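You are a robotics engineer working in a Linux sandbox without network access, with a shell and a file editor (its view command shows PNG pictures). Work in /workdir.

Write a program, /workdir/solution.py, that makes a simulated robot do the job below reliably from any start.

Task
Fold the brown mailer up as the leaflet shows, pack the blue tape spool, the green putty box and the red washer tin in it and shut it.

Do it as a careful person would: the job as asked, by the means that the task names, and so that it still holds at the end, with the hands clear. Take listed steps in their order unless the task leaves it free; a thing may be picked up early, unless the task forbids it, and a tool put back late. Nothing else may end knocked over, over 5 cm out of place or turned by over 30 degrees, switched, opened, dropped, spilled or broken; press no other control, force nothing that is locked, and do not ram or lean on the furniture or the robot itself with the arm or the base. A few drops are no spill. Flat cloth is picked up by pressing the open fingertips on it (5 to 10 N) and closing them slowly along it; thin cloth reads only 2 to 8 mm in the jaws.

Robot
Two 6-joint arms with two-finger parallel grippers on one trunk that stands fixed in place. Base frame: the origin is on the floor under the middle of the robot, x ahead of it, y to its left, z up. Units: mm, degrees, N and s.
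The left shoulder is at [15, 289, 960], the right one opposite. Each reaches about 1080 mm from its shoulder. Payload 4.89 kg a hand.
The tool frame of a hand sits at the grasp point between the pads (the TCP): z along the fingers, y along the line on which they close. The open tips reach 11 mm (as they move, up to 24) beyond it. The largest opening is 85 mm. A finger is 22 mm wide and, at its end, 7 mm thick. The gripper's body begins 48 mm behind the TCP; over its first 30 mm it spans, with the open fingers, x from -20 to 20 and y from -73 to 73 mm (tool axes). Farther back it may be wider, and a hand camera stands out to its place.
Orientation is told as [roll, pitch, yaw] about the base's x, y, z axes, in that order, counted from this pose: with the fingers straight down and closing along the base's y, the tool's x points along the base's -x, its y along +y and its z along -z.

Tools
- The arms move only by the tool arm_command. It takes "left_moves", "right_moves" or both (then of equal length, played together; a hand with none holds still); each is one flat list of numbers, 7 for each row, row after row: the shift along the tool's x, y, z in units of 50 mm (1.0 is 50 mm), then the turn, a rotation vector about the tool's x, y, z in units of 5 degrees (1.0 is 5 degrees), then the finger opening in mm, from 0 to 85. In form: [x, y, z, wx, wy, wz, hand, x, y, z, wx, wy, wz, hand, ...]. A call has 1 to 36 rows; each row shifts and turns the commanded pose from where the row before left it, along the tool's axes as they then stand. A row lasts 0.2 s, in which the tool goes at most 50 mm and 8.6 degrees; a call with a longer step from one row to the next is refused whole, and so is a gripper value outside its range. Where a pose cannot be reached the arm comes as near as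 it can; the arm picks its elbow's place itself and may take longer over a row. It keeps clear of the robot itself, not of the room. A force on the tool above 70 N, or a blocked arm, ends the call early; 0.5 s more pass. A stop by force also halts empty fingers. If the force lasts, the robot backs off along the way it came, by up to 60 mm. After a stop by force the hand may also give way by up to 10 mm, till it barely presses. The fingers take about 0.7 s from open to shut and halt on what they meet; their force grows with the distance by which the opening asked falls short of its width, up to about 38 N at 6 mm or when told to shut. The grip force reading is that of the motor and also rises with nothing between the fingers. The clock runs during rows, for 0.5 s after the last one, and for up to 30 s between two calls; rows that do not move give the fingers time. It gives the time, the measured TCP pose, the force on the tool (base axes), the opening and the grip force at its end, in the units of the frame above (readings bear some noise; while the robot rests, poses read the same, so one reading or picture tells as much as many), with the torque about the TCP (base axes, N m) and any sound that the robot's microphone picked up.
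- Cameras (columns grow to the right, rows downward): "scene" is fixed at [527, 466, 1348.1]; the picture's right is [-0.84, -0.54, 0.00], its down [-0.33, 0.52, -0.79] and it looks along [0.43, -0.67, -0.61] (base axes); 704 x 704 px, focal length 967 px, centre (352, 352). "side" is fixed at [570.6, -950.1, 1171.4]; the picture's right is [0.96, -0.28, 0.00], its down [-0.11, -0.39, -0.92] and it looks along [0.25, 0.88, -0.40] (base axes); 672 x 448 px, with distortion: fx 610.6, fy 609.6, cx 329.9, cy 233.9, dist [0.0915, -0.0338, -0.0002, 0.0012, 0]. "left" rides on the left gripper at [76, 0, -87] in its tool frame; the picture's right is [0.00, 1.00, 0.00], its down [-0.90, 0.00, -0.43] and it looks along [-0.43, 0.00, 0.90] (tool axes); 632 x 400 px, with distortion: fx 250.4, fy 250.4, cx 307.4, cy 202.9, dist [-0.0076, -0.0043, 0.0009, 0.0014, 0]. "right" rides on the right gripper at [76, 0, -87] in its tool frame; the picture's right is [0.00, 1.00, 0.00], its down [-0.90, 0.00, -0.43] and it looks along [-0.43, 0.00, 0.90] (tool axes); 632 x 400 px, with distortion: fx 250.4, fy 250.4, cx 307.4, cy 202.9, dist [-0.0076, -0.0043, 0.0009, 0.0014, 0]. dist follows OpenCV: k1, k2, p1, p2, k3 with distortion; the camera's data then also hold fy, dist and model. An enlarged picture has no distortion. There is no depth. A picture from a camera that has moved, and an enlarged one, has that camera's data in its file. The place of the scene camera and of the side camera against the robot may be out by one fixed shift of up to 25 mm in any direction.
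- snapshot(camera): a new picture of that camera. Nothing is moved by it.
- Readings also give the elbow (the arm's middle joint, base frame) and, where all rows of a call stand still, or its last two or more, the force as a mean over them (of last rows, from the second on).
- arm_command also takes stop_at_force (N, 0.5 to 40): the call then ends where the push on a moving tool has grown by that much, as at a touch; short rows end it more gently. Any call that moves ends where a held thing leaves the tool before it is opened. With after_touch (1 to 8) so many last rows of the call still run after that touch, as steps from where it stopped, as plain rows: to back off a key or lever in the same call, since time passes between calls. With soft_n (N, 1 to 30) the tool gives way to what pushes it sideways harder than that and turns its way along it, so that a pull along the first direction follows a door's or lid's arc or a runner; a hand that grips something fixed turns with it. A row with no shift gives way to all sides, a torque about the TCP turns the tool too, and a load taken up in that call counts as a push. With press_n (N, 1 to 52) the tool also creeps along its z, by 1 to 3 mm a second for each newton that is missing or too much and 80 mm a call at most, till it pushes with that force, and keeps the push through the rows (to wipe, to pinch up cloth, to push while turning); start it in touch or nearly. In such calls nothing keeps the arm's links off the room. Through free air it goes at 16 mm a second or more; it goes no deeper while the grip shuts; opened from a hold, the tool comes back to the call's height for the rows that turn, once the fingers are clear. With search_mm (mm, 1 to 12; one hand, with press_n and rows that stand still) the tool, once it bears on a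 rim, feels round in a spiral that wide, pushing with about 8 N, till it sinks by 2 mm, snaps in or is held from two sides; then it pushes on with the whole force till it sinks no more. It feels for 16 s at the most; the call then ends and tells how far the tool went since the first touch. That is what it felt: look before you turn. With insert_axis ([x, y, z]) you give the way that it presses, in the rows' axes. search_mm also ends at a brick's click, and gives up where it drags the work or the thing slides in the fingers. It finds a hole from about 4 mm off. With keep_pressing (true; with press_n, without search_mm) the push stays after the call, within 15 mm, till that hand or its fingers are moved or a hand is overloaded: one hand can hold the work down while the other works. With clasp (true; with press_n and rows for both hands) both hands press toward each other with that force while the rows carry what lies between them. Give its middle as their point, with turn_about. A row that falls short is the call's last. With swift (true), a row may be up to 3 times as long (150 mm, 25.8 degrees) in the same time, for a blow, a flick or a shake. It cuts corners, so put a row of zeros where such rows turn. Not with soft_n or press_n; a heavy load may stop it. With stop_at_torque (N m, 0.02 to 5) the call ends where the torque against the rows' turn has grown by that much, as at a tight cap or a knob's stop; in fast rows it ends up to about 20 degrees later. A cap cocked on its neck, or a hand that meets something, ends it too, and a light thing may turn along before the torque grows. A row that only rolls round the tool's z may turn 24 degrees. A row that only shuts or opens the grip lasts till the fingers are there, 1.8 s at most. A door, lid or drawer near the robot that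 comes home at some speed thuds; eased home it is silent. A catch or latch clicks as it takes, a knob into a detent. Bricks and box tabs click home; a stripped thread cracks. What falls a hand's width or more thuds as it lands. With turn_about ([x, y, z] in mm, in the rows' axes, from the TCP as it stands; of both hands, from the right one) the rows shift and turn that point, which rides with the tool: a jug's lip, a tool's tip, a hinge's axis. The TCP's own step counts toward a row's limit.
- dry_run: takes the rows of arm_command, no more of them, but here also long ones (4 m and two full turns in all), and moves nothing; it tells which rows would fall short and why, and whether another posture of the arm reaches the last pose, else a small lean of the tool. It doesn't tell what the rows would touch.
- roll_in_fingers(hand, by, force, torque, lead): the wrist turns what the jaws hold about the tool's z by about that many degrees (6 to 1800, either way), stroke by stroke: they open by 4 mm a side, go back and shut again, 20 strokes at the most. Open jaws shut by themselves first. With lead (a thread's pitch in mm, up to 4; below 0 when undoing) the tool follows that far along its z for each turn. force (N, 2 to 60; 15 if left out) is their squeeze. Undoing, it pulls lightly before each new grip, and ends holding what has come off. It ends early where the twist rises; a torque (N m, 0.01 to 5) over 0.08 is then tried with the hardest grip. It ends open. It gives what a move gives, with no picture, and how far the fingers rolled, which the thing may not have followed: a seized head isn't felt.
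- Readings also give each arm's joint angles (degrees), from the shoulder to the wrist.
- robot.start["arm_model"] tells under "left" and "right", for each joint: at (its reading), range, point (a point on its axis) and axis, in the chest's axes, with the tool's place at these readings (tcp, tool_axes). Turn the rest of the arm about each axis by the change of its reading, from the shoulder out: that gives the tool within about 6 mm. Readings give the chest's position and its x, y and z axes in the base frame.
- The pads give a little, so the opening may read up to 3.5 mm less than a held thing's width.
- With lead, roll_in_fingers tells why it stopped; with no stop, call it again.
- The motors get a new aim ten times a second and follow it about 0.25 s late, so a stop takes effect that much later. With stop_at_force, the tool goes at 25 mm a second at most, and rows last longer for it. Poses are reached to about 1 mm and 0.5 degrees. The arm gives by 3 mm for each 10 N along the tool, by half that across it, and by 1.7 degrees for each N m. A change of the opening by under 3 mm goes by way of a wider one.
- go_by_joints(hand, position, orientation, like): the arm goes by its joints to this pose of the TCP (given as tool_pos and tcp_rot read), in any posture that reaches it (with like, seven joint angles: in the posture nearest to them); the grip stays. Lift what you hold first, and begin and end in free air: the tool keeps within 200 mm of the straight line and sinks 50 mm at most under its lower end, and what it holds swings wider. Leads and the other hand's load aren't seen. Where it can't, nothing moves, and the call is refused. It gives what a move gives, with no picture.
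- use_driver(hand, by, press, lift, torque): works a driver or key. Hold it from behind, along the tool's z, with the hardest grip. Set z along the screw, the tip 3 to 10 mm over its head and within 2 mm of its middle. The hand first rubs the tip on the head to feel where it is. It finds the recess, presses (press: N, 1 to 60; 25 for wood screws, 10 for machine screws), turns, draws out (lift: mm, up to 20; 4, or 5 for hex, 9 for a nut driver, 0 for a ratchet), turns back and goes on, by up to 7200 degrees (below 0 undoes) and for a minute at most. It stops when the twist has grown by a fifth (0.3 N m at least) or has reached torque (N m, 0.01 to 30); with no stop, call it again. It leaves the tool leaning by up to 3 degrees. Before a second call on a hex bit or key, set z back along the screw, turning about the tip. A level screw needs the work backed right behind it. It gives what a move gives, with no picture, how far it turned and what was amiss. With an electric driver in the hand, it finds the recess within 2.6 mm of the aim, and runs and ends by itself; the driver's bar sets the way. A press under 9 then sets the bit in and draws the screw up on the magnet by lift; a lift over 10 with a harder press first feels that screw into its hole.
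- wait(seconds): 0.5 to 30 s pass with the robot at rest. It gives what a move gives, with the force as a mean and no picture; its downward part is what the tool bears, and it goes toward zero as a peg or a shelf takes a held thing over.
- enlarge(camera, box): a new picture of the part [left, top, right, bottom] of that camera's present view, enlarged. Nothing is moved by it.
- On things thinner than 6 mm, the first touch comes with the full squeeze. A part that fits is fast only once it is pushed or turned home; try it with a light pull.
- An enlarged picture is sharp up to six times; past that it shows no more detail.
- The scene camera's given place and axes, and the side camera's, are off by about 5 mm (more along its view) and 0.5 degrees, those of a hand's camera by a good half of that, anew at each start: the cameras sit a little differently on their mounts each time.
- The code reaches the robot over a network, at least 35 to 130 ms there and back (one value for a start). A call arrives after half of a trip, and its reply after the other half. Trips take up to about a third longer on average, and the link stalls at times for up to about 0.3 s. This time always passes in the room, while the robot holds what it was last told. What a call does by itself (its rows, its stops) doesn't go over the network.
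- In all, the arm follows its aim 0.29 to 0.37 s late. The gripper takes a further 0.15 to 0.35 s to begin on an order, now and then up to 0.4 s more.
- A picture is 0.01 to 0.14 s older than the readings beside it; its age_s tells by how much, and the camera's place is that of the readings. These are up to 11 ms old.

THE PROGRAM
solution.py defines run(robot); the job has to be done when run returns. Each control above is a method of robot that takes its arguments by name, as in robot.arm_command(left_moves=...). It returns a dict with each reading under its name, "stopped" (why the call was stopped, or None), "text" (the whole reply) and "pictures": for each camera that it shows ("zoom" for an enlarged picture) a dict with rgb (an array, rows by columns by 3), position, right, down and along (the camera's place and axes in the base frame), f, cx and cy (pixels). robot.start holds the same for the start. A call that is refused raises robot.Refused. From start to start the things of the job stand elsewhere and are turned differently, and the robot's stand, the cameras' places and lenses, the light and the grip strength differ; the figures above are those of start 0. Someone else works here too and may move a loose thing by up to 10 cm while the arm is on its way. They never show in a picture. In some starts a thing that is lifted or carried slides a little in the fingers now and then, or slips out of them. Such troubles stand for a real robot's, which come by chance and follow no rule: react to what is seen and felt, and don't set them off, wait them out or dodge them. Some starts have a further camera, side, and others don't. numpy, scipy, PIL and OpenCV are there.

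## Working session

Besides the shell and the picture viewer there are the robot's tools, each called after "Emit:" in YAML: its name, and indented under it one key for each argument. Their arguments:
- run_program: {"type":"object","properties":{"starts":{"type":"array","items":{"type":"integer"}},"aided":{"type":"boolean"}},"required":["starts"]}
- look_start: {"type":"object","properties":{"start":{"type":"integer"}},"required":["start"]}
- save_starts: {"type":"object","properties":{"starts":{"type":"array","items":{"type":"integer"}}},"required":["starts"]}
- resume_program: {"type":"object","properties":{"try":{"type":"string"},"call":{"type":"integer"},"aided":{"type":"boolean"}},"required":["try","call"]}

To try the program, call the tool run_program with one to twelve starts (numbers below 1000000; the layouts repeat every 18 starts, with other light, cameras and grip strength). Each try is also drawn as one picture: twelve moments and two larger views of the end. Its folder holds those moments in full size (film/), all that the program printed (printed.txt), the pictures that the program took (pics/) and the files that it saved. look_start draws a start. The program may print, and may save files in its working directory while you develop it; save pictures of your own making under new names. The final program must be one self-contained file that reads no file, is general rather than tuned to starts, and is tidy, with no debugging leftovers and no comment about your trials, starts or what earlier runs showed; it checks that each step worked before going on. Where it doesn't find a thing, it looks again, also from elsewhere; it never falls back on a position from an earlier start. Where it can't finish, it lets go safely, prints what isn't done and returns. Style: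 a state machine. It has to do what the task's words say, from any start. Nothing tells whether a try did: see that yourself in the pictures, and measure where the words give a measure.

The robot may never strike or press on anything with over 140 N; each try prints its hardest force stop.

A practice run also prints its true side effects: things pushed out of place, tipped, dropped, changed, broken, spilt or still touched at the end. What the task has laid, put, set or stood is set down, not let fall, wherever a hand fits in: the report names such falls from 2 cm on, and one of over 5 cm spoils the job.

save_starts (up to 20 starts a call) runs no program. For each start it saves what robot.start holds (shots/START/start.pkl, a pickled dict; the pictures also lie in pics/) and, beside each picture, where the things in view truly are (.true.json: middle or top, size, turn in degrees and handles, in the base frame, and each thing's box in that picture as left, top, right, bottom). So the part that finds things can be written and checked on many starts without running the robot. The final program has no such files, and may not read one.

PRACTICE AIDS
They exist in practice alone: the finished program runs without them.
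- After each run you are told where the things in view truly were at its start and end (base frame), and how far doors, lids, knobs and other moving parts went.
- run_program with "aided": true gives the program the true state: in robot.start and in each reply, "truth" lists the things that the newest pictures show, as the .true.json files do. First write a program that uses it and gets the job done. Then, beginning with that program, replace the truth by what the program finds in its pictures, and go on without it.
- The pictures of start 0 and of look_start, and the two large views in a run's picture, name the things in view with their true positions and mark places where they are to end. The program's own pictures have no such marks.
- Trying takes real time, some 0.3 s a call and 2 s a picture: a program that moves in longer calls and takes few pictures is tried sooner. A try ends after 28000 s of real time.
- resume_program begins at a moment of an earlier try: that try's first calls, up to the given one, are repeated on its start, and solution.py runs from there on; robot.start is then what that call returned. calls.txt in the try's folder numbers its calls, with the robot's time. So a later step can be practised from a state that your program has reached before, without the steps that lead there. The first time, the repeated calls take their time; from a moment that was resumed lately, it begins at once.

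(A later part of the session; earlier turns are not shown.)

Emit:
run_program:
  starts: [404,405,406,407,408,409,410,411,412,414,418,421]

```text
start 404: the program ran to its end; ended at 652 s after 324 calls; force stops 0; side effects: none; picture: runs/067_start404/film.png
truly, at the start (base frame, mm): brown mailer middle [718.0, -131.0, 721.0], turned -71.0 degrees; blue tape spool middle [885.0, 96.0, 728.0], turned 58.0 degrees; brown mailer inside top [722.0, -130.0, 723.0], turned -71.0 degrees; green putty box middle [876.0, -330.0, 729.0], turned -165.0 degrees; red washer tin middle [900.0, 181.0, 728.0], turned 166.0 degrees; brown mailer right front ear middle [678.0, -265.0, 721.0], turned to -0.0 degrees (shut 90.0, open 0.0); brown mailer front wall middle [640.0, -158.0, 721.0], turned to 0.0 degrees (shut 90.0, open 0.0); brown mailer left inner wall middle [658.0, 46.0, 721.0], turned to 0.0 degrees (shut 90.0, open 0.0); brown mailer right wall top middle [768.0, -277.0, 721.0], turned to 0.0 degrees (shut 90.0, open 0.0); brown mailer right outer wall middle [758.0, -247.0, 721.0], turned to -0.0 degrees (shut 90.0, open 0.0); brown mailer right inner wall middle [778.0, -308.0, 721.0], turned to 0.0 degrees (shut 90.0, open 0.0); brown mailer left wall top middle [668.0, 16.0, 721.0], turned to 0.0 degrees (shut 90.0, open 0.0); brown mailer left front ear middle [604.0, -50.0, 721.0], turned to -0.0 degrees (shut 90.0, open 0.0); brown mailer left outer wall middle [679.0, -15.0, 721.0], turned to -0.0 degrees (shut 90.0, open 0.0); brown mailer left back ear middle [759.0, 3.0, 721.0], turned to 0.0 degrees (shut 90.0, open 0.0); brown mailer right back ear middle [832.0, -212.0, 721.0], turned to 0.0 degrees (shut 90.0, open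 0.0)
truly, at the end (base frame, mm): brown mailer middle [685.0, -161.0, 721.0], turned -89.0 degrees; blue tape spool middle [711.0, -116.0, 731.0], turned 76.0 degrees; brown mailer inside top [689.0, -161.0, 723.0], turned -89.0 degrees; green putty box middle [686.0, -218.0, 732.0], turned -176.0 degrees; red washer tin middle [666.0, -160.0, 731.0], turned -177.0 degrees; brown mailer right wall top middle [686.0, -252.0, 780.0], turned to 82.1 degrees (shut 90.0, open 0.0); brown mailer left wall top middle [684.0, -71.0, 780.0], turned to 84.1 degrees (shut 90.0, open 0.0); brown mailer right outer wall middle [686.0, -255.0, 751.0], turned to 89.6 degrees (shut 90.0, open 0.0); brown mailer right lid wing middle [686.0, -243.0, 756.0], turned to 89.8 degrees (shut 90.0, open 0.0); brown mailer right front ear middle [652.0, -252.0, 752.0], turned to 89.7 degrees (shut 90.0, open 0.0); brown mailer right inner wall middle [686.0, -248.0, 752.0], turned to 97.1 degrees (shut 90.0, open 0.0); brown mailer left outer wall middle [684.0, -68.0, 751.0], turned to 89.5 degrees (shut 90.0, open 0.0); brown mailer left lid wing middle [685.0, -79.0, 756.0], turned to 88.9 degrees (shut 90.0, open 0.0); brown mailer left front ear middle [650.0, -72.0, 752.0], turned to 89.8 degrees (shut 90.0, open 0.0); brown mailer left inner wall middle [684.0, -75.0, 752.0], turned to 95.1 degrees (shut 90.0, open 0.0); brown mailer right back ear middle [716.0, -251.0, 749.0], turned to 89.5 degrees (shut 90.0, open 0.0)
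truly, parts that move: brown mailer right front ear turns from 90 (shut) to 0 (open) degrees: -0 at the start, -0 to 151.7 on the way, 89.7 at the end; brown mailer front wall turns from 90 (shut) to 0 (open) degrees: 0 at the start, -0.2 to 89.4 on the way, 83 at the end; brown mailer left inner wall turns from 90 (shut) to 0 (open) degrees: 0 at the start, 0 to 109.5 on the way, 95.1 at the end; brown mailer right wall top turns from 90 (shut) to 0 (open) degrees: 0 at the start, -0.1 to 90.1 on the way, 82.1 at the end; brown mailer right outer wall turns from 90 (shut) to 0 (open) degrees: -0 at the start, -0 to 90.4 on the way, 89.6 at the end; brown mailer right inner wall turns from 90 (shut) to 0 (open) degrees: 0 at the start, 0 to 109.7 on the way, 97.1 at the end; brown mailer left wall top turns from 90 (shut) to 0 (open) degrees: 0 at the start, -0.2 to 99.2 on the way, 84.1 at the end; brown mailer left front ear turns from 90 (shut) to 0 (open) degrees: -0 at the start, -0 to 151.5 on the way, 89.8 at the end
The mailer is folded, packed and shut.

start 405: the program ran to its end; ended at 660 s after 337 calls; force stops 0; side effects: none; picture: runs/067_start405/film.png
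truly, at the start (base frame, mm): brown mailer middle [736.0, -153.0, 721.0], turned -108.0 degrees; blue tape spool middle [1005.0, 178.0, 728.0], turned -6.0 degrees; brown mailer inside top [740.0, -154.0, 723.0], turned -108.0 degrees; green putty box middle [885.0, -360.0, 729.0], turned 55.0 degrees; red washer tin middle [933.0, 7.0, 728.0], turned -9.0 degrees; brown mailer right front ear middle [624.0, -236.0, 721.0], turned to -0.0 degrees (shut 90.0, open 0.0); brown mailer right inner wall middle [680.0, -331.0, 721.0], turned to 0.0 degrees (shut 90.0, open 0.0); brown mailer right wall top middle [689.0, -300.0, 721.0], turned to 0.0 degrees (shut 90.0, open 0.0); brown mailer right outer wall middle [699.0, -270.0, 721.0], turned to -0.0 degrees (shut 90.0, open 0.0); brown mailer front wall middle [658.0, -128.0, 721.0], turned to 0.0 degrees (shut 90.0, open 0.0); brown mailer right back ear middle [780.0, -286.0, 721.0], turned to 0.0 degrees (shut 90.0, open 0.0); brown mailer left front ear middle [693.0, -20.0, 721.0], turned to -0.0 degrees (shut 90.0, open 0.0); brown mailer back wall middle [816.0, -178.0, 721.0], turned to -0.0 degrees (shut 90.0, open 0.0); brown mailer left inner wall middle [793.0, 25.0, 721.0], turned to 0.0 degrees (shut 90.0, open 0.0); brown mailer left wall top middle [784.0, -6.0, 721.0], turned to 0.0 degrees (shut 90.0, open 0.0); brown mailer left outer wall middle [774.0, -36.0, 721.0], turned to -0.0 degrees (shut 90.0, open 0.0)
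truly, at the end (base frame, mm): brown mailer middle [692.0, -163.0, 721.0], turned -90.0 degrees; blue tape spool middle [718.0, -120.0, 731.0], turned 5.0 degrees; brown mailer inside top [696.0, -163.0, 723.0], turned -90.0 degrees; green putty box middle [699.0, -219.0, 732.0], turned 10.0 degrees; red washer tin middle [690.0, -166.0, 731.0], turned 16.0 degrees; brown mailer right wall top middle [693.0, -253.0, 780.0], turned to 81.7 degrees (shut 90.0, open 0.0); brown mailer left wall top middle [692.0, -73.0, 780.0], turned to 84.7 degrees (shut 90.0, open 0.0); brown mailer right outer wall middle [693.0, -256.0, 751.0], turned to 89.6 degrees (shut 90.0, open 0.0); brown mailer left outer wall middle [692.0, -69.0, 751.0], turned to 89.5 degrees (shut 90.0, open 0.0); brown mailer right lid wing middle [693.0, -245.0, 756.0], turned to 89.7 degrees (shut 90.0, open 0.0); brown mailer left front ear middle [658.0, -73.0, 752.0], turned to 89.8 degrees (shut 90.0, open 0.0); brown mailer right front ear middle [659.0, -253.0, 752.0], turned to 89.4 degrees (shut 90.0, open 0.0); brown mailer left lid wing middle [692.0, -82.0, 756.0], turned to 93.0 degrees (shut 90.0, open 0.0); brown mailer right inner wall middle [693.0, -249.0, 752.0], turned to 97.5 degrees (shut 90.0, open 0.0); brown mailer left inner wall middle [692.0, -76.0, 752.0], turned to 94.5 degrees (shut 90.0, open 0.0); brown mailer right back ear middle [722.0, -253.0, 749.0], turned to 89.5 degrees (shut 90.0, open 0.0)
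truly, parts that move: brown mailer right front ear turns from 90 (shut) to 0 (open) degrees: -0 at the start, -0 to 157.2 on the way, 89.4 at the end; brown mailer right inner wall turns from 90 (shut) to 0 (open) degrees: 0 at the start, 0 to 110.2 on the way, 97.5 at the end; brown mailer right wall top turns from 90 (shut) to 0 (open) degrees: 0 at the start, -0.2 to 90.6 on the way, 81.7 at the end; brown mailer right outer wall turns from 90 (shut) to 0 (open) degrees: -0 at the start, -0 to 90.4 on the way, 89.6 at the end; brown mailer front wall turns from 90 (shut) to 0 (open) degrees: 0 at the start, -0.1 to 89.4 on the way, 83.1 at the end; brown mailer right back ear turns from 90 (shut) to 0 (open) degrees: 0 at the start, -37 to 149.9 on the way, 89.5 at the end; brown mailer left front ear turns from 90 (shut) to 0 (open) degrees: -0 at the start, -0 to 152.7 on the way, 89.8 at the end; brown mailer back wall turns from 90 (shut) to 0 (open) degrees: -0 at the start, -0.2 to 151 on the way, 91.3 at the end
The mailer is folded, packed and shut.

start 406: the program ran to its end; ended at 619 s after 316 calls; force stops 0; side effects: none; picture: runs/067_start406/film.png
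truly, at the start (base frame, mm): brown mailer middle [717.0, -97.0, 721.0], turned -91.0 degrees; blue tape spool middle [913.0, 81.0, 728.0], turned -70.0 degrees; brown mailer inside top [721.0, -97.0, 723.0], turned -91.0 degrees; green putty box middle [876.0, -390.0, 729.0], turned 166.0 degrees; red washer tin middle [888.0, 267.0, 728.0], turned 99.0 degrees; brown mailer right front ear middle [633.0, -209.0, 721.0], turned to -0.0 degrees (shut 90.0, open 0.0); brown mailer right inner wall middle [713.0, -283.0, 721.0], turned to 0.0 degrees (shut 90.0, open 0.0); brown mailer right wall top middle [714.0, -252.0, 721.0], turned to 0.0 degrees (shut 90.0, open 0.0); brown mailer right outer wall middle [714.0, -219.0, 721.0], turned to -0.0 degrees (shut 90.0, open 0.0); brown mailer front wall middle [634.0, -95.0, 721.0], turned to -0.0 degrees (shut 90.0, open 0.0); yellow screen middle [787.0, 405.0, 741.0], turned -90.0 degrees; brown mailer left inner wall middle [721.0, 90.0, 721.0], turned to 0.0 degrees (shut 90.0, open 0.0); brown mailer left wall top middle [720.0, 58.0, 721.0], turned to 0.0 degrees (shut 90.0, open 0.0); brown mailer right back ear middle [796.0, -212.0, 721.0], turned to 0.0 degrees (shut 90.0, open 0.0); brown mailer left front ear middle [638.0, 18.0, 721.0], turned to -0.0 degrees (shut 90.0, open 0.0); yellow screen middle [845.0, 405.0, 741.0], turned -90.0 degrees
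truly, at the end (base frame, mm): brown mailer middle [689.0, -159.0, 721.0], turned -90.0 degrees; blue tape spool middle [715.0, -120.0, 731.0], turned -47.0 degrees; brown mailer inside top [693.0, -159.0, 723.0], turned -90.0 degrees; green putty box middle [694.0, -219.0, 732.0], turned -174.0 degrees; red washer tin middle [671.0, -162.0, 731.0], turned 109.0 degrees; brown mailer left wall top middle [689.0, -69.0, 780.0], turned to 84.6 degrees (shut 90.0, open 0.0); brown mailer right wall top middle [689.0, -250.0, 780.0], turned to 84.3 degrees (shut 90.0, open 0.0); brown mailer left outer wall middle [689.0, -66.0, 751.0], turned to 89.5 degrees (shut 90.0, open 0.0); brown mailer right outer wall middle [689.0, -253.0, 751.0], turned to 89.5 degrees (shut 90.0, open 0.0); brown mailer left lid wing middle [690.0, -77.0, 756.0], turned to 89.0 degrees (shut 90.0, open 0.0); brown mailer left front ear middle [656.0, -69.0, 752.0], turned to 89.7 degrees (shut 90.0, open 0.0); brown mailer right lid wing middle [690.0, -241.0, 756.0], turned to 91.6 degrees (shut 90.0, open 0.0); brown mailer right front ear middle [655.0, -249.0, 752.0], turned to 89.7 degrees (shut 90.0, open 0.0); brown mailer left inner wall middle [689.0, -73.0, 752.0], turned to 94.7 degrees (shut 90.0, open 0.0); brown mailer right inner wall middle [689.0, -246.0, 752.0], turned to 95.0 degrees (shut 90.0, open 0.0); brown mailer right back ear middle [719.0, -250.0, 749.0], turned to 89.5 degrees (shut 90.0, open 0.0)
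truly, parts that move: brown mailer right front ear turns from 90 (shut) to 0 (open) degrees: -0 at the start, -0 to 148.9 on the way, 89.7 at the end; brown mailer right inner wall turns from 90 (shut) to 0 (open) degrees: 0 at the start, 0 to 109.6 on the way, 95 at the end; brown mailer right wall top turns from 90 (shut) to 0 (open) degrees: 0 at the start, -0.3 to 98.9 on the way, 84.3 at the end; brown mailer right outer wall turns from 90 (shut) to 0 (open) degrees: -0 at the start, -0 to 90.4 on the way, 89.5 at the end; brown mailer front wall turns from 90 (shut) to 0 (open) degrees: -0 at the start, -0.1 to 89.7 on the way, 83.2 at the end; brown mailer left inner wall turns from 90 (shut) to 0 (open) degrees: 0 at the start, 0 to 109.3 on the way, 94.7 at the end; brown mailer left wall top turns from 90 (shut) to 0 (open) degrees: 0 at the start, -0.3 to 99.4 on the way, 84.6 at the end; brown mailer right back ear turns from 90 (shut) to 0 (open) degrees: 0 at the start, -35.6 to 153.6 on the way, 89.5 at the end
The mailer is folded, packed and shut.

start 407: the program ran to its end; ended at 629 s after 316 calls; force stops 0; side effects: none; picture: runs/067_start407/film.png
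truly, at the start (base frame, mm): brown mailer middle [754.0, -132.0, 721.0], turned -90.0 degrees; blue tape spool middle [941.0, 179.0, 728.0], turned -83.0 degrees; brown mailer inside top [758.0, -132.0, 723.0], turned -90.0 degrees; green putty box middle [895.0, -365.0, 729.0], turned -50.0 degrees; red washer tin middle [926.0, 70.0, 728.0], turned 70.0 degrees; brown mailer right front ear middle [671.0, -245.0, 721.0], turned to -0.0 degrees (shut 90.0, open 0.0); brown mailer right inner wall middle [752.0, -318.0, 721.0], turned to 0.0 degrees (shut 90.0, open 0.0); brown mailer right wall top middle [753.0, -287.0, 721.0], turned to 0.0 degrees (shut 90.0, open 0.0); brown mailer left inner wall middle [755.0, 55.0, 721.0], turned to 0.0 degrees (shut 90.0, open 0.0); brown mailer left front ear middle [673.0, -18.0, 721.0], turned to -0.0 degrees (shut 90.0, open 0.0); brown mailer right outer wall middle [753.0, -254.0, 721.0], turned to -0.0 degrees (shut 90.0, open 0.0); brown mailer left wall top middle [755.0, 23.0, 721.0], turned to 0.0 degrees (shut 90.0, open 0.0); brown mailer front wall middle [671.0, -131.0, 721.0], turned to 0.0 degrees (shut 90.0, open 0.0); brown mailer left outer wall middle [754.0, -9.0, 721.0], turned to -0.0 degrees (shut 90.0, open 0.0); brown mailer right back ear middle [835.0, -246.0, 721.0], turned to 0.0 degrees (shut 90.0, open 0.0); brown mailer left back ear middle [836.0, -19.0, 721.0], turned to 0.0 degrees (shut 90.0, open 0.0)
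truly, at the end (base frame, mm): brown mailer middle [689.0, -174.0, 721.0], turned -89.0 degrees; blue tape spool middle [714.0, -133.0, 731.0], turned -68.0 degrees; brown mailer inside top [693.0, -174.0, 723.0], turned -89.0 degrees; green putty box middle [690.0, -232.0, 732.0], turned 5.0 degrees; red washer tin middle [666.0, -178.0, 731.0], turned 93.0 degrees; brown mailer left wall top middle [687.0, -84.0, 780.0], turned to 83.6 degrees (shut 90.0, open 0.0); brown mailer right wall top middle [690.0, -264.0, 780.0], turned to 83.8 degrees (shut 90.0, open 0.0); brown mailer left outer wall middle [687.0, -80.0, 751.0], turned to 89.5 degrees (shut 90.0, open 0.0); brown mailer right outer wall middle [690.0, -267.0, 751.0], turned to 89.5 degrees (shut 90.0, open 0.0); brown mailer left lid wing middle [688.0, -92.0, 757.0], turned to 91.7 degrees (shut 90.0, open 0.0); brown mailer right lid wing middle [690.0, -255.0, 757.0], turned to 91.3 degrees (shut 90.0, open 0.0); brown mailer left front ear middle [653.0, -84.0, 752.0], turned to 89.7 degrees (shut 90.0, open 0.0); brown mailer right front ear middle [657.0, -264.0, 752.0], turned to 89.7 degrees (shut 90.0, open 0.0); brown mailer left inner wall middle [687.0, -87.0, 752.0], turned to 95.7 degrees (shut 90.0, open 0.0); brown mailer right inner wall middle [690.0, -260.0, 752.0], turned to 95.4 degrees (shut 90.0, open 0.0); brown mailer right back ear middle [720.0, -263.0, 749.0], turned to 89.5 degrees (shut 90.0, open 0.0)
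truly, parts that move: brown mailer right front ear turns from 90 (shut) to 0 (open) degrees: -0 at the start, -0 to 151.2 on the way, 89.7 at the end; brown mailer right inner wall turns from 90 (shut) to 0 (open) degrees: 0 at the start, 0 to 110.1 on the way, 95.4 at the end; brown mailer right wall top turns from 90 (shut) to 0 (open) degrees: 0 at the start, -0.2 to 90.5 on the way, 83.8 at the end; brown mailer left inner wall turns from 90 (shut) to 0 (open) degrees: 0 at the start, 0 to 109.3 on the way, 95.7 at the end; brown mailer left front ear turns from 90 (shut) to 0 (open) degrees: -0 at the start, -0 to 151.4 on the way, 89.7 at the end; brown mailer right outer wall turns from 90 (shut) to 0 (open) degrees: -0 at the start, -0 to 90.4 on the way, 89.5 at the end; brown mailer left wall top turns from 90 (shut) to 0 (open) degrees: 0 at the start, -0.2 to 99.3 on the way, 83.6 at the end; brown mailer front wall turns from 90 (shut) to 0 (open) degrees: 0 at the start, -0.1 to 89.2 on the way, 83.1 at the end
The mailer is folded, packed and shut.

start 408: the program ran to its end; ended at 661 s after 327 calls; force stops 0; side effects: none; picture: runs/067_start408/film.png
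truly, at the start (base frame, mm): brown mailer middle [688.0, -134.0, 721.0], turned -107.0 degrees; blue tape spool middle [723.0, 144.0, 728.0], turned -110.0 degrees; brown mailer inside top [692.0, -135.0, 723.0], turned -107.0 degrees; green putty box middle [1036.0, -411.0, 729.0], turned 0.0 degrees; red washer tin middle [880.0, 63.0, 728.0], turned 29.0 degrees; brown mailer right front ear middle [577.0, -218.0, 721.0], turned to -0.0 degrees (shut 90.0, open 0.0); brown mailer right wall top middle [642.0, -282.0, 721.0], turned to 0.0 degrees (shut 90.0, open 0.0); brown mailer right inner wall middle [633.0, -312.0, 721.0], turned to 0.0 degrees (shut 90.0, open 0.0); brown mailer right outer wall middle [652.0, -251.0, 721.0], turned to -0.0 degrees (shut 90.0, open 0.0); brown mailer left front ear middle [645.0, -1.0, 721.0], turned to -0.0 degrees (shut 90.0, open 0.0); brown mailer right back ear middle [732.0, -267.0, 721.0], turned to 0.0 degrees (shut 90.0, open 0.0); brown mailer left inner wall middle [744.0, 44.0, 721.0], turned to 0.0 degrees (shut 90.0, open 0.0); brown mailer front wall middle [610.0, -109.0, 721.0], turned to 0.0 degrees (shut 90.0, open 0.0); brown mailer left wall top middle [735.0, 14.0, 721.0], turned to 0.0 degrees (shut 90.0, open 0.0); brown mailer left outer wall middle [725.0, -17.0, 721.0], turned to -0.0 degrees (shut 90.0, open 0.0); brown mailer back wall middle [768.0, -159.0, 721.0], turned to -0.0 degrees (shut 90.0, open 0.0)
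truly, at the end (base frame, mm): brown mailer middle [675.0, -163.0, 721.0], turned -91.0 degrees; blue tape spool middle [699.0, -120.0, 731.0], turned -89.0 degrees; brown mailer inside top [679.0, -163.0, 723.0], turned -91.0 degrees; green putty box middle [677.0, -222.0, 732.0], turned 1.0 degrees; red washer tin middle [657.0, -164.0, 731.0], turned 51.0 degrees; brown mailer left wall top middle [677.0, -73.0, 780.0], turned to 85.1 degrees (shut 90.0, open 0.0); brown mailer right wall top middle [673.0, -253.0, 780.0], turned to 87.8 degrees (shut 90.0, open 0.0); brown mailer left outer wall middle [677.0, -70.0, 751.0], turned to 89.5 degrees (shut 90.0, open 0.0); brown mailer right outer wall middle [673.0, -257.0, 751.0], turned to 89.5 degrees (shut 90.0, open 0.0); brown mailer left lid wing middle [677.0, -81.0, 757.0], turned to 89.2 degrees (shut 90.0, open 0.0); brown mailer right lid wing middle [674.0, -245.0, 757.0], turned to 90.6 degrees (shut 90.0, open 0.0); brown mailer left front ear middle [644.0, -72.0, 752.0], turned to 89.4 degrees (shut 90.0, open 0.0); brown mailer left inner wall middle [677.0, -77.0, 752.0], turned to 94.4 degrees (shut 90.0, open 0.0); brown mailer right front ear middle [640.0, -252.0, 752.0], turned to 89.4 degrees (shut 90.0, open 0.0); brown mailer right inner wall middle [673.0, -250.0, 751.0], turned to 91.5 degrees (shut 90.0, open 0.0); brown mailer left back ear middle [707.0, -74.0, 749.0], turned to 89.5 degrees (shut 90.0, open 0.0)
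truly, parts that move: brown mailer right front ear turns from 90 (shut) to 0 (open) degrees: -0 at the start, -0 to 154.5 on the way, 89.4 at the end; brown mailer right wall top turns from 90 (shut) to 0 (open) degrees: 0 at the start, -0.2 to 97.3 on the way, 87.8 at the end; brown mailer right inner wall turns from 90 (shut) to 0 (open) degrees: 0 at the start, 0 to 109.8 on the way, 91.5 at the end; brown mailer right outer wall turns from 90 (shut) to 0 (open) degrees: -0 at the start, -0 to 90.4 on the way, 89.5 at the end; brown mailer left front ear turns from 90 (shut) to 0 (open) degrees: -0 at the start, -0 to 154.7 on the way, 89.4 at the end; brown mailer right back ear turns from 90 (shut) to 0 (open) degrees: 0 at the start, -35.5 to 148.8 on the way, 89.5 at the end; brown mailer left inner wall turns from 90 (shut) to 0 (open) degrees: 0 at the start, 0 to 110.1 on the way, 94.4 at the end; brown mailer front wall turns from 90 (shut) to 0 (open) degrees: 0 at the start, -0.1 to 89.7 on the way, 83.5 at the end
The mailer is folded, packed and shut.

start 409: the program ran to its end; ended at 701 s after 378 calls; force stops 0; side effects: none; picture: runs/067_start409/film.png
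truly, at the start (base frame, mm): brown mailer middle [778.0, -159.0, 721.0], turned -119.0 degrees; blue tape spool middle [762.0, 104.0, 728.0], turned 10.0 degrees; brown mailer inside top [782.0, -161.0, 723.0], turned -119.0 degrees; green putty box middle [1044.0, -367.0, 729.0], turned -34.0 degrees; red washer tin middle [981.0, 3.0, 728.0], turned -18.0 degrees; brown mailer right inner wall middle [688.0, -323.0, 721.0], turned to 0.0 degrees (shut 90.0, open 0.0); brown mailer right wall top middle [703.0, -295.0, 721.0], turned to 0.0 degrees (shut 90.0, open 0.0); brown mailer left front ear middle [762.0, -20.0, 721.0], turned to -0.0 degrees (shut 90.0, open 0.0); brown mailer right front ear middle [652.0, -219.0, 721.0], turned to -0.0 degrees (shut 90.0, open 0.0); brown mailer right outer wall middle [719.0, -266.0, 721.0], turned to -0.0 degrees (shut 90.0, open 0.0); brown mailer front wall middle [706.0, -119.0, 721.0], turned to 0.0 degrees (shut 90.0, open 0.0); brown mailer right back ear middle [795.0, -298.0, 721.0], turned to 0.0 degrees (shut 90.0, open 0.0); brown mailer left wall top middle [853.0, -24.0, 721.0], turned to 0.0 degrees (shut 90.0, open 0.0); brown mailer left inner wall middle [869.0, 4.0, 721.0], turned to 0.0 degrees (shut 90.0, open 0.0); brown mailer left outer wall middle [838.0, -52.0, 721.0], turned to -0.0 degrees (shut 90.0, open 0.0); screen board middle [845.0, 355.0, 729.0], turned -90.0 degrees
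truly, at the end (base frame, mm): brown mailer middle [692.0, -168.0, 721.0], turned -90.0 degrees; blue tape spool middle [717.0, -126.0, 731.0], turned 38.0 degrees; brown mailer inside top [696.0, -168.0, 723.0], turned -90.0 degrees; green putty box middle [695.0, -224.0, 732.0], turned 2.0 degrees; red washer tin middle [674.0, -169.0, 731.0], turned 9.0 degrees; brown mailer right wall top middle [691.0, -258.0, 780.0], turned to 84.2 degrees (shut 90.0, open 0.0); brown mailer left wall top middle [692.0, -77.0, 780.0], turned to 85.1 degrees (shut 90.0, open 0.0); brown mailer right outer wall middle [691.0, -261.0, 751.0], turned to 89.5 degrees (shut 90.0, open 0.0); brown mailer right lid wing middle [692.0, -249.0, 757.0], turned to 92.7 degrees (shut 90.0, open 0.0); brown mailer left outer wall middle [692.0, -74.0, 751.0], turned to 89.5 degrees (shut 90.0, open 0.0); brown mailer right front ear middle [658.0, -257.0, 752.0], turned to 89.7 degrees (shut 90.0, open 0.0); brown mailer left lid wing middle [692.0, -87.0, 757.0], turned to 92.7 degrees (shut 90.0, open 0.0); brown mailer right inner wall middle [691.0, -254.0, 752.0], turned to 95.1 degrees (shut 90.0, open 0.0); brown mailer left front ear middle [658.0, -77.0, 752.0], turned to 89.7 degrees (shut 90.0, open 0.0); brown mailer left inner wall middle [692.0, -81.0, 752.0], turned to 94.2 degrees (shut 90.0, open 0.0); brown mailer right back ear middle [721.0, -258.0, 749.0], turned to 89.5 degrees (shut 90.0, open 0.0)
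truly, parts that move: brown mailer right inner wall turns from 90 (shut) to 0 (open) degrees: 0 at the start, 0 to 109.1 on the way, 95.1 at the end; brown mailer right wall top turns from 90 (shut) to 0 (open) degrees: 0 at the start, -0.2 to 90.4 on the way, 84.2 at the end; brown mailer left front ear turns from 90 (shut) to 0 (open) degrees: -0 at the start, -0 to 149.9 on the way, 89.7 at the end; brown mailer right front ear turns from 90 (shut) to 0 (open) degrees: -0 at the start, -0 to 149.4 on the way, 89.7 at the end; brown mailer right outer wall turns from 90 (shut) to 0 (open) degrees: -0 at the start, -0 to 90.4 on the way, 89.5 at the end; brown mailer front wall turns from 90 (shut) to 0 (open) degrees: 0 at the start, 0 to 89.3 on the way, 83.2 at the end; brown mailer right back ear turns from 90 (shut) to 0 (open) degrees: 0 at the start, -34.8 to 153 on the way, 89.5 at the end; brown mailer left wall top turns from 90 (shut) to 0 (open) degrees: 0 at the start, -0.2 to 99.4 on the way, 85.1 at the end
The mailer is folded, packed and shut.

start 410: the program ran to its end; ended at 678 s after 377 calls; force stops 0; side effects: none; picture: runs/067_start410/film.png
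truly, at the start (base frame, mm): brown mailer middle [746.0, -256.0, 721.0], turned 18.0 degrees; blue tape spool middle [777.0, 155.0, 728.0], turned 142.0 degrees; brown mailer inside top [745.0, -252.0, 723.0], turned 18.0 degrees; green putty box middle [847.0, -404.0, 729.0], turned 173.0 degrees; red washer tin middle [927.0, 39.0, 728.0], turned -141.0 degrees; brown mailer left inner wall middle [569.0, -313.0, 721.0], turned to -0.0 degrees (shut 90.0, open 0.0); brown mailer left wall top middle [599.0, -304.0, 721.0], turned to -0.0 degrees (shut 90.0, open 0.0); brown mailer tuck flap middle [672.0, -26.0, 721.0], turned to -0.0 degrees (shut 90.0, open 0.0); brown mailer left outer wall middle [630.0, -294.0, 721.0], turned to -0.0 degrees (shut 90.0, open 0.0); brown mailer left front ear middle [663.0, -369.0, 721.0], turned to -0.0 degrees (shut 90.0, open 0.0); brown mailer left back ear middle [613.0, -213.0, 721.0], turned to 0.0 degrees (shut 90.0, open 0.0); brown mailer lid middle [696.0, -100.0, 721.0], turned to -0.0 degrees (shut 90.0, open 0.0); brown mailer right lid wing middle [794.0, -67.0, 721.0], turned to 0.0 degrees (shut 90.0, open 0.0); brown mailer left lid wing middle [597.0, -131.0, 721.0], turned to 0.0 degrees (shut 90.0, open 0.0); brown mailer front wall middle [772.0, -335.0, 721.0], turned to 0.0 degrees (shut 90.0, open 0.0); yellow screen middle [737.0, 355.0, 741.0], turned -90.0 degrees
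truly, at the end (base frame, mm): brown mailer middle [718.0, -141.0, 721.0], turned -85.0 degrees; blue tape spool middle [740.0, -98.0, 731.0], turned 169.0 degrees; brown mailer inside top [722.0, -141.0, 723.0], turned -85.0 degrees; green putty box middle [731.0, -196.0, 732.0], turned -173.0 degrees; red washer tin middle [701.0, -142.0, 731.0], turned -162.0 degrees; brown mailer right lid wing middle [787.0, -239.0, 832.0], turned to 1.0 degrees (shut 90.0, open 0.0); brown mailer left lid wing middle [769.0, -33.0, 832.0], turned to 0.3 degrees (shut 90.0, open 0.0); brown mailer right wall top middle [726.0, -231.0, 780.0], turned to 84.6 degrees (shut 90.0, open 0.0); brown mailer left wall top middle [710.0, -51.0, 780.0], turned to 85.9 degrees (shut 90.0, open 0.0); brown mailer tuck flap middle [762.0, -138.0, 901.0], turned to 49.2 degrees (shut 90.0, open 0.0); brown mailer right outer wall middle [726.0, -235.0, 751.0], turned to 89.5 degrees (shut 90.0, open 0.0); brown mailer left outer wall middle [710.0, -48.0, 751.0], turned to 89.5 degrees (shut 90.0, open 0.0); brown mailer right front ear middle [694.0, -234.0, 751.0], turned to 89.4 degrees (shut 90.0, open 0.0); brown mailer right inner wall middle [725.0, -228.0, 752.0], turned to 95.0 degrees (shut 90.0, open 0.0); brown mailer left front ear middle [678.0, -54.0, 751.0], turned to 89.4 degrees (shut 90.0, open 0.0); brown mailer left inner wall middle [710.0, -55.0, 752.0], turned to 93.4 degrees (shut 90.0, open 0.0)
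truly, parts that move: brown mailer left inner wall turns from 90 (shut) to 0 (open) degrees: -0 at the start, -0 to 98.9 on the way, 93.4 at the end; brown mailer left wall top turns from 90 (shut) to 0 (open) degrees: -0 at the start, -0.3 to 98.7 on the way, 85.9 at the end; brown mailer tuck flap turns from 90 (shut) to 0 (open) degrees: -0 at the start, -0 to 88 on the way, 49.2 at the end; brown mailer left outer wall turns from 90 (shut) to 0 (open) degrees: -0 at the start, -0 to 90.4 on the way, 89.5 at the end; brown mailer left front ear turns from 90 (shut) to 0 (open) degrees: -0 at the start, -0 to 157.6 on the way, 89.4 at the end; brown mailer left back ear turns from 90 (shut) to 0 (open) degrees: 0 at the start, -23.5 to 145.7 on the way, 89.4 at the end; brown mailer lid turns from 90 (shut) to 0 (open) degrees: -0 at the start, -1 to 9.1 on the way, 1.5 at the end; brown mailer right lid wing turns from 90 (shut) to 0 (open) degrees: 0 at the start, 0 to 1.3 on the way, 1 at the end
wings: the card is not between the fingers
wings: the card is not between the fingers
wings: the card is not between the fingers
Not done: the step 'wings' and all after it, so the mailer is not shut. Packed: blue tape spool, green putty box, red washer tin.

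start 411: the program ran to its end; ended at 643 s after 345 calls; force stops 0; side effects: none; picture: runs/067_start411/film.png
truly, at the start (base frame, mm): brown mailer middle [753.0, -179.0, 721.0], turned -80.0 degrees; blue tape spool middle [725.0, 163.0, 728.0], turned 71.0 degrees; brown mailer inside top [757.0, -178.0, 723.0], turned -80.0 degrees; green putty box middle [976.0, -334.0, 729.0], turned -50.0 degrees; red washer tin middle [1024.0, 134.0, 728.0], turned -70.0 degrees; brown mailer right front ear middle [693.0, -305.0, 721.0], turned to -0.0 degrees (shut 90.0, open 0.0); brown mailer front wall middle [672.0, -193.0, 721.0], turned to 0.0 degrees (shut 90.0, open 0.0); brown mailer right outer wall middle [775.0, -299.0, 721.0], turned to -0.0 degrees (shut 90.0, open 0.0); brown mailer right wall top middle [781.0, -331.0, 721.0], turned to 0.0 degrees (shut 90.0, open 0.0); brown mailer left front ear middle [653.0, -81.0, 721.0], turned to -0.0 degrees (shut 90.0, open 0.0); brown mailer right inner wall middle [786.0, -363.0, 721.0], turned to 0.0 degrees (shut 90.0, open 0.0); brown mailer left inner wall middle [721.0, 5.0, 721.0], turned to 0.0 degrees (shut 90.0, open 0.0); yellow screen middle [787.0, 405.0, 741.0], turned -90.0 degrees; brown mailer right back ear middle [854.0, -276.0, 721.0], turned to 0.0 degrees (shut 90.0, open 0.0); brown mailer left outer wall middle [732.0, -58.0, 721.0], turned to -0.0 degrees (shut 90.0, open 0.0); brown mailer back wall middle [835.0, -164.0, 721.0], turned to -0.0 degrees (shut 90.0, open 0.0)
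truly, at the end (base frame, mm): brown mailer middle [684.0, -166.0, 721.0], turned -90.0 degrees; blue tape spool middle [708.0, -122.0, 731.0], turned 92.0 degrees; brown mailer inside top [688.0, -166.0, 723.0], turned -90.0 degrees; green putty box middle [687.0, -219.0, 732.0], turned 6.0 degrees; red washer tin middle [667.0, -166.0, 731.0], turned -54.0 degrees; brown mailer left wall top middle [684.0, -76.0, 780.0], turned to 84.3 degrees (shut 90.0, open 0.0); brown mailer right wall top middle [683.0, -256.0, 780.0], turned to 84.4 degrees (shut 90.0, open 0.0); brown mailer left outer wall middle [684.0, -73.0, 751.0], turned to 89.5 degrees (shut 90.0, open 0.0); brown mailer right outer wall middle [683.0, -260.0, 751.0], turned to 89.5 degrees (shut 90.0, open 0.0); brown mailer left lid wing middle [685.0, -84.0, 756.0], turned to 90.5 degrees (shut 90.0, open 0.0); brown mailer left front ear middle [651.0, -76.0, 752.0], turned to 89.7 degrees (shut 90.0, open 0.0); brown mailer right lid wing middle [684.0, -248.0, 756.0], turned to 89.0 degrees (shut 90.0, open 0.0); brown mailer left inner wall middle [684.0, -80.0, 752.0], turned to 95.0 degrees (shut 90.0, open 0.0); brown mailer right front ear middle [649.0, -256.0, 752.0], turned to 89.8 degrees (shut 90.0, open 0.0); brown mailer right inner wall middle [683.0, -252.0, 752.0], turned to 94.9 degrees (shut 90.0, open 0.0); brown mailer left back ear middle [714.0, -76.0, 749.0], turned to 89.5 degrees (shut 90.0, open 0.0)
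truly, parts that move: brown mailer right front ear turns from 90 (shut) to 0 (open) degrees: -0 at the start, -0 to 155.2 on the way, 89.8 at the end; brown mailer front wall turns from 90 (shut) to 0 (open) degrees: 0 at the start, -0.3 to 89.5 on the way, 83.1 at the end; brown mailer right outer wall turns from 90 (shut) to 0 (open) degrees: -0 at the start, -0 to 90.4 on the way, 89.5 at the end; brown mailer right wall top turns from 90 (shut) to 0 (open) degrees: 0 at the start, -0.1 to 90.5 on the way, 84.4 at the end; brown mailer left front ear turns from 90 (shut) to 0 (open) degrees: -0 at the start, -0 to 153.1 on the way, 89.7 at the end; brown mailer right inner wall turns from 90 (shut) to 0 (open) degrees: 0 at the start, 0 to 103 on the way, 94.9 at the end; brown mailer left inner wall turns from 90 (shut) to 0 (open) degrees: 0 at the start, 0 to 109.5 on the way, 95 at the end; brown mailer right back ear turns from 90 (shut) to 0 (open) degrees: 0 at the start, -33.2 to 150.6 on the way, 89.5 at the end
The mailer is folded, packed and shut.

start 412: the program ran to its end; ended at 640 s after 350 calls; force stops 0; side effects: none; picture: runs/067_start412/film.png
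truly, at the start (base frame, mm): brown mailer middle [755.0, -101.0, 721.0], turned -92.0 degrees; blue tape spool middle [899.0, 216.0, 728.0], turned -74.0 degrees; brown mailer inside top [759.0, -101.0, 723.0], turned -92.0 degrees; green putty box middle [960.0, -400.0, 729.0], turned 77.0 degrees; red washer tin middle [1042.0, 50.0, 728.0], turned -102.0 degrees; brown mailer right inner wall middle [750.0, -287.0, 721.0], turned to 0.0 degrees (shut 90.0, open 0.0); brown mailer right wall top middle [751.0, -255.0, 721.0], turned to 0.0 degrees (shut 90.0, open 0.0); brown mailer right front ear middle [670.0, -212.0, 721.0], turned to -0.0 degrees (shut 90.0, open 0.0); brown mailer right outer wall middle [752.0, -223.0, 721.0], turned to -0.0 degrees (shut 90.0, open 0.0); brown mailer right back ear middle [833.0, -216.0, 721.0], turned to 0.0 degrees (shut 90.0, open 0.0); brown mailer left front ear middle [677.0, 15.0, 721.0], turned to -0.0 degrees (shut 90.0, open 0.0); brown mailer left inner wall middle [761.0, 86.0, 721.0], turned to 0.0 degrees (shut 90.0, open 0.0); brown mailer front wall middle [672.0, -98.0, 721.0], turned to -0.0 degrees (shut 90.0, open 0.0); brown mailer left wall top middle [760.0, 54.0, 721.0], turned to 0.0 degrees (shut 90.0, open 0.0); yellow screen middle [837.0, 355.0, 741.0], turned -90.0 degrees; brown mailer right lid wing middle [917.0, -208.0, 721.0], turned to 0.0 degrees (shut 90.0, open 0.0)
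truly, at the end (base frame, mm): brown mailer middle [742.0, -163.0, 721.0], turned -90.0 degrees; blue tape spool middle [766.0, -118.0, 731.0], turned -51.0 degrees; brown mailer inside top [746.0, -163.0, 723.0], turned -90.0 degrees; green putty box middle [744.0, -222.0, 732.0], turned 1.0 degrees; red washer tin middle [723.0, -164.0, 731.0], turned -82.0 degrees; brown mailer left wall top middle [743.0, -73.0, 780.0], turned to 83.7 degrees (shut 90.0, open 0.0); brown mailer right wall top middle [742.0, -253.0, 780.0], turned to 86.0 degrees (shut 90.0, open 0.0); brown mailer left outer wall middle [743.0, -70.0, 751.0], turned to 89.5 degrees (shut 90.0, open 0.0); brown mailer right outer wall middle [742.0, -257.0, 751.0], turned to 89.5 degrees (shut 90.0, open 0.0); brown mailer left lid wing middle [743.0, -82.0, 756.0], turned to 90.8 degrees (shut 90.0, open 0.0); brown mailer left front ear middle [709.0, -73.0, 752.0], turned to 89.4 degrees (shut 90.0, open 0.0); brown mailer right lid wing middle [743.0, -245.0, 756.0], turned to 90.1 degrees (shut 90.0, open 0.0); brown mailer left inner wall middle [743.0, -77.0, 752.0], turned to 95.5 degrees (shut 90.0, open 0.0); brown mailer right front ear middle [708.0, -253.0, 752.0], turned to 89.7 degrees (shut 90.0, open 0.0); brown mailer right inner wall middle [742.0, -250.0, 751.0], turned to 93.3 degrees (shut 90.0, open 0.0); brown mailer left back ear middle [772.0, -73.0, 749.0], turned to 89.5 degrees (shut 90.0, open 0.0)
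truly, parts that move: brown mailer right inner wall turns from 90 (shut) to 0 (open) degrees: 0 at the start, 0 to 110 on the way, 93.3 at the end; brown mailer right wall top turns from 90 (shut) to 0 (open) degrees: 0 at the start, -0.2 to 98.8 on the way, 86 at the end; brown mailer right front ear turns from 90 (shut) to 0 (open) degrees: -0 at the start, -0 to 150.4 on the way, 89.7 at the end; brown mailer right outer wall turns from 90 (shut) to 0 (open) degrees: -0 at the start, -0 to 90.4 on the way, 89.5 at the end; brown mailer right back ear turns from 90 (shut) to 0 (open) degrees: 0 at the start, -35 to 152.5 on the way, 89.5 at the end; brown mailer left front ear turns from 90 (shut) to 0 (open) degrees: -0 at the start, -0 to 151.5 on the way, 89.4 at the end; brown mailer left inner wall turns from 90 (shut) to 0 (open) degrees: 0 at the start, 0 to 109.7 on the way, 95.5 at the end; brown mailer front wall turns from 90 (shut) to 0 (open) degrees: -0 at the start, -0.2 to 89.2 on the way, 83.2 at the end
The mailer is folded, packed and shut.

start 414: the program ran to its end; ended at 630 s after 342 calls; force stops 0; side effects: none; picture: runs/067_start414/film.png
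truly, at the start (base frame, mm): brown mailer middle [720.0, -198.0, 721.0], turned -85.0 degrees; blue tape spool middle [920.0, 23.0, 728.0], turned -78.0 degrees; brown mailer inside top [724.0, -198.0, 723.0], turned -85.0 degrees; green putty box middle [873.0, -464.0, 729.0], turned 18.0 degrees; red washer tin middle [1035.0, 33.0, 728.0], turned 89.0 degrees; brown mailer left inner wall middle [704.0, -13.0, 721.0], turned to 0.0 degrees (shut 90.0, open 0.0); brown mailer left wall top middle [707.0, -44.0, 721.0], turned to 0.0 degrees (shut 90.0, open 0.0); brown mailer left front ear middle [629.0, -92.0, 721.0], turned to -0.0 degrees (shut 90.0, open 0.0); brown mailer left outer wall middle [709.0, -76.0, 721.0], turned to -0.0 degrees (shut 90.0, open 0.0); brown mailer right front ear middle [648.0, -319.0, 721.0], turned to -0.0 degrees (shut 90.0, open 0.0); yellow screen middle [787.0, 305.0, 741.0], turned -90.0 degrees; brown mailer right inner wall middle [736.0, -384.0, 721.0], turned to 0.0 degrees (shut 90.0, open 0.0); brown mailer right wall top middle [733.0, -353.0, 721.0], turned to 0.0 degrees (shut 90.0, open 0.0); brown mailer right outer wall middle [731.0, -320.0, 721.0], turned to -0.0 degrees (shut 90.0, open 0.0); brown mailer left back ear middle [791.0, -78.0, 721.0], turned to 0.0 degrees (shut 90.0, open 0.0); red nozzle middle [730.0, 416.0, 731.0], turned -90.0 degrees
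truly, at the end (base frame, mm): brown mailer middle [681.0, -167.0, 721.0], turned -91.0 degrees; blue tape spool middle [705.0, -125.0, 731.0], turned -52.0 degrees; brown mailer inside top [685.0, -167.0, 723.0], turned -91.0 degrees; green putty box middle [683.0, -227.0, 732.0], turned 3.0 degrees; red washer tin middle [662.0, -170.0, 731.0], turned 110.0 degrees; brown mailer right wall top middle [680.0, -257.0, 780.0], turned to 87.5 degrees (shut 90.0, open 0.0); brown mailer left wall top middle [682.0, -77.0, 780.0], turned to 84.3 degrees (shut 90.0, open 0.0); brown mailer right outer wall middle [680.0, -261.0, 751.0], turned to 89.5 degrees (shut 90.0, open 0.0); brown mailer right lid wing middle [680.0, -248.0, 757.0], turned to 92.0 degrees (shut 90.0, open 0.0); brown mailer right front ear middle [646.0, -257.0, 752.0], turned to 89.6 degrees (shut 90.0, open 0.0); brown mailer left outer wall middle [682.0, -74.0, 751.0], turned to 89.5 degrees (shut 90.0, open 0.0); brown mailer right inner wall middle [680.0, -253.0, 751.0], turned to 91.8 degrees (shut 90.0, open 0.0); brown mailer left lid wing middle [683.0, -85.0, 757.0], turned to 90.6 degrees (shut 90.0, open 0.0); brown mailer left front ear middle [649.0, -76.0, 752.0], turned to 89.4 degrees (shut 90.0, open 0.0); brown mailer left inner wall middle [682.0, -81.0, 752.0], turned to 95.0 degrees (shut 90.0, open 0.0); brown mailer right back ear middle [710.0, -258.0, 749.0], turned to 89.5 degrees (shut 90.0, open 0.0)
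truly, parts that move: brown mailer left inner wall turns from 90 (shut) to 0 (open) degrees: 0 at the start, 0 to 108.7 on the way, 95 at the end; brown mailer left wall top turns from 90 (shut) to 0 (open) degrees: 0 at the start, -0.1 to 99.3 on the way, 84.3 at the end; brown mailer left front ear turns from 90 (shut) to 0 (open) degrees: -0 at the start, -0 to 153.9 on the way, 89.4 at the end; brown mailer left outer wall turns from 90 (shut) to 0 (open) degrees: -0 at the start, -0 to 90.4 on the way, 89.5 at the end; brown mailer right front ear turns from 90 (shut) to 0 (open) degrees: -0 at the start, -0 to 153.8 on the way, 89.6 at the end; brown mailer right inner wall turns from 90 (shut) to 0 (open) degrees: 0 at the start, 0 to 101.3 on the way, 91.8 at the end; brown mailer right wall top turns from 90 (shut) to 0 (open) degrees: 0 at the start, -0.1 to 93.5 on the way, 87.5 at the end; brown mailer right outer wall turns from 90 (shut) to 0 (open) degrees: -0 at the start, -0 to 90.4 on the way, 89.5 at the end
The mailer is folded, packed and shut.

start 418: the program ran to its end; ended at 691 s after 372 calls; force stops 0; side effects: none; picture: runs/067_start418/film.png
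truly, at the start (base frame, mm): brown mailer middle [705.0, -67.0, 721.0], turned -86.0 degrees; blue tape spool middle [994.0, 132.0, 728.0], turned -52.0 degrees; brown mailer inside top [709.0, -67.0, 723.0], turned -86.0 degrees; green putty box middle [914.0, -307.0, 729.0], turned 158.0 degrees; red washer tin middle [815.0, 152.0, 728.0], turned -103.0 degrees; brown mailer right inner wall middle [719.0, -253.0, 721.0], turned to 0.0 degrees (shut 90.0, open 0.0); brown mailer right wall top middle [717.0, -221.0, 721.0], turned to 0.0 degrees (shut 90.0, open 0.0); brown mailer right front ear middle [632.0, -186.0, 721.0], turned to -0.0 degrees (shut 90.0, open 0.0); brown mailer right outer wall middle [714.0, -189.0, 721.0], turned to -0.0 degrees (shut 90.0, open 0.0); brown mailer left front ear middle [615.0, 40.0, 721.0], turned to -0.0 degrees (shut 90.0, open 0.0); brown mailer left inner wall middle [690.0, 119.0, 721.0], turned to 0.0 degrees (shut 90.0, open 0.0); brown mailer left wall top middle [693.0, 87.0, 721.0], turned to 0.0 degrees (shut 90.0, open 0.0); brown mailer left outer wall middle [695.0, 55.0, 721.0], turned to -0.0 degrees (shut 90.0, open 0.0); brown mailer right back ear middle [795.0, -174.0, 721.0], turned to 0.0 degrees (shut 90.0, open 0.0); brown mailer front wall middle [622.0, -73.0, 721.0], turned to -0.0 degrees (shut 90.0, open 0.0); brown mailer left back ear middle [777.0, 53.0, 721.0], turned to 0.0 degrees (shut 90.0, open 0.0)
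truly, at the end (base frame, mm): brown mailer middle [682.0, -166.0, 721.0], turned -91.0 degrees; blue tape spool middle [705.0, -125.0, 731.0], turned -33.0 degrees; brown mailer inside top [686.0, -166.0, 723.0], turned -91.0 degrees; green putty box middle [685.0, -223.0, 732.0], turned 178.0 degrees; red washer tin middle [664.0, -171.0, 731.0], turned -83.0 degrees; brown mailer right wall top middle [680.0, -256.0, 780.0], turned to 88.1 degrees (shut 90.0, open 0.0); brown mailer left wall top middle [683.0, -76.0, 780.0], turned to 84.8 degrees (shut 90.0, open 0.0); brown mailer right outer wall middle [680.0, -259.0, 751.0], turned to 89.5 degrees (shut 90.0, open 0.0); brown mailer right lid wing middle [681.0, -248.0, 756.0], turned to 90.3 degrees (shut 90.0, open 0.0); brown mailer right front ear middle [647.0, -255.0, 752.0], turned to 89.5 degrees (shut 90.0, open 0.0); brown mailer left outer wall middle [683.0, -72.0, 751.0], turned to 89.5 degrees (shut 90.0, open 0.0); brown mailer right inner wall middle [680.0, -252.0, 751.0], turned to 91.2 degrees (shut 90.0, open 0.0); brown mailer left front ear middle [649.0, -75.0, 752.0], turned to 89.4 degrees (shut 90.0, open 0.0); brown mailer left lid wing middle [683.0, -85.0, 756.0], turned to 94.1 degrees (shut 90.0, open 0.0); brown mailer left inner wall middle [683.0, -79.0, 752.0], turned to 94.5 degrees (shut 90.0, open 0.0); brown mailer right back ear middle [710.0, -256.0, 749.0], turned to 89.5 degrees (shut 90.0, open 0.0)
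truly, parts that move: brown mailer right inner wall turns from 90 (shut) to 0 (open) degrees: 0 at the start, 0 to 103.4 on the way, 91.2 at the end; brown mailer right wall top turns from 90 (shut) to 0 (open) degrees: 0 at the start, -0.2 to 95.5 on the way, 88.1 at the end; brown mailer right front ear turns from 90 (shut) to 0 (open) degrees: -0 at the start, -0 to 152.2 on the way, 89.5 at the end; brown mailer right outer wall turns from 90 (shut) to 0 (open) degrees: -0 at the start, -0 to 90.4 on the way, 89.5 at the end; brown mailer left front ear turns from 90 (shut) to 0 (open) degrees: -0 at the start, -0 to 157.2 on the way, 89.4 at the end; brown mailer left inner wall turns from 90 (shut) to 0 (open) degrees: 0 at the start, 0 to 99.4 on the way, 94.5 at the end; brown mailer left wall top turns from 90 (shut) to 0 (open) degrees: 0 at the start, 0 to 99.2 on the way, 84.8 at the end; brown mailer left outer wall turns from 90 (shut) to 0 (open) degrees: -0 at the start, -0.1 to 90.4 on the way, 89.5 at the end
The mailer is folded, packed and shut.

start 421: the program ran to its end; ended at 624 s after 326 calls; force stops 0; side effects: none; picture: runs/067_start421/film.png
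truly, at the start (base frame, mm): brown mailer middle [696.0, -150.0, 721.0], turned -73.0 degrees; blue tape spool middle [861.0, 174.0, 728.0], turned 157.0 degrees; brown mailer inside top [700.0, -148.0, 723.0], turned -73.0 degrees; green putty box middle [844.0, -326.0, 729.0], turned -89.0 degrees; red washer tin middle [917.0, 66.0, 728.0], turned -37.0 degrees; brown mailer right front ear middle [652.0, -282.0, 721.0], turned to -0.0 degrees (shut 90.0, open 0.0); brown mailer front wall middle [617.0, -174.0, 721.0], turned to 0.0 degrees (shut 90.0, open 0.0); yellow screen middle [737.0, 405.0, 741.0], turned -90.0 degrees; brown mailer left inner wall middle [640.0, 29.0, 721.0], turned to 0.0 degrees (shut 90.0, open 0.0); brown mailer right outer wall middle [732.0, -267.0, 721.0], turned to -0.0 degrees (shut 90.0, open 0.0); brown mailer right wall top middle [742.0, -297.0, 721.0], turned to 0.0 degrees (shut 90.0, open 0.0); brown mailer right inner wall middle [751.0, -328.0, 721.0], turned to 0.0 degrees (shut 90.0, open 0.0); brown mailer left wall top middle [650.0, -2.0, 721.0], turned to 0.0 degrees (shut 90.0, open 0.0); yellow screen middle [795.0, 405.0, 741.0], turned -90.0 degrees; screen board middle [795.0, 405.0, 729.0], turned -90.0 degrees; brown mailer left outer wall middle [659.0, -33.0, 721.0], turned to -0.0 degrees (shut 90.0, open 0.0)
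truly, at the end (base frame, mm): brown mailer middle [669.0, -171.0, 721.0], turned -92.0 degrees; blue tape spool middle [693.0, -129.0, 731.0], turned 169.0 degrees; brown mailer inside top [673.0, -171.0, 723.0], turned -92.0 degrees; green putty box middle [675.0, -229.0, 732.0], turned -173.0 degrees; red washer tin middle [649.0, -174.0, 731.0], turned -15.0 degrees; brown mailer left wall top middle [672.0, -80.0, 780.0], turned to 83.8 degrees (shut 90.0, open 0.0); brown mailer right wall top middle [666.0, -261.0, 780.0], turned to 87.3 degrees (shut 90.0, open 0.0); brown mailer left outer wall middle [672.0, -77.0, 751.0], turned to 89.5 degrees (shut 90.0, open 0.0); brown mailer right outer wall middle [666.0, -264.0, 751.0], turned to 89.5 degrees (shut 90.0, open 0.0); brown mailer left lid wing middle [672.0, -89.0, 756.0], turned to 90.4 degrees (shut 90.0, open 0.0); brown mailer right lid wing middle [667.0, -252.0, 756.0], turned to 90.4 degrees (shut 90.0, open 0.0); brown mailer left front ear middle [638.0, -80.0, 752.0], turned to 89.4 degrees (shut 90.0, open 0.0); brown mailer left inner wall middle [671.0, -84.0, 752.0], turned to 95.4 degrees (shut 90.0, open 0.0); brown mailer right front ear middle [632.0, -260.0, 752.0], turned to 89.7 degrees (shut 90.0, open 0.0); brown mailer right inner wall middle [666.0, -257.0, 751.0], turned to 92.0 degrees (shut 90.0, open 0.0); brown mailer left back ear middle [701.0, -81.0, 749.0], turned to 89.5 degrees (shut 90.0, open 0.0)
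truly, parts that move: brown mailer right front ear turns from 90 (shut) to 0 (open) degrees: -0 at the start, -0 to 154.1 on the way, 89.7 at the end; brown mailer front wall turns from 90 (shut) to 0 (open) degrees: 0 at the start, -0.1 to 89.4 on the way, 83.3 at the end; brown mailer left inner wall turns from 90 (shut) to 0 (open) degrees: 0 at the start, 0 to 109.6 on the way, 95.4 at the end; brown mailer right outer wall turns from 90 (shut) to 0 (open) degrees: -0 at the start, -0 to 90.4 on the way, 89.5 at the end; brown mailer right wall top turns from 90 (shut) to 0 (open) degrees: 0 at the start, -0.2 to 93.5 on the way, 87.3 at the end; brown mailer right inner wall turns from 90 (shut) to 0 (open) degrees: 0 at the start, 0 to 101.8 on the way, 92 at the end; brown mailer left wall top turns from 90 (shut) to 0 (open) degrees: 0 at the start, -0.2 to 98.8 on the way, 83.8 at the end; brown mailer left outer wall turns from 90 (shut) to 0 (open) degrees: -0 at the start, -0 to 90.3 on the way, 89.5 at the end
The mailer is folded, packed and shut.
```

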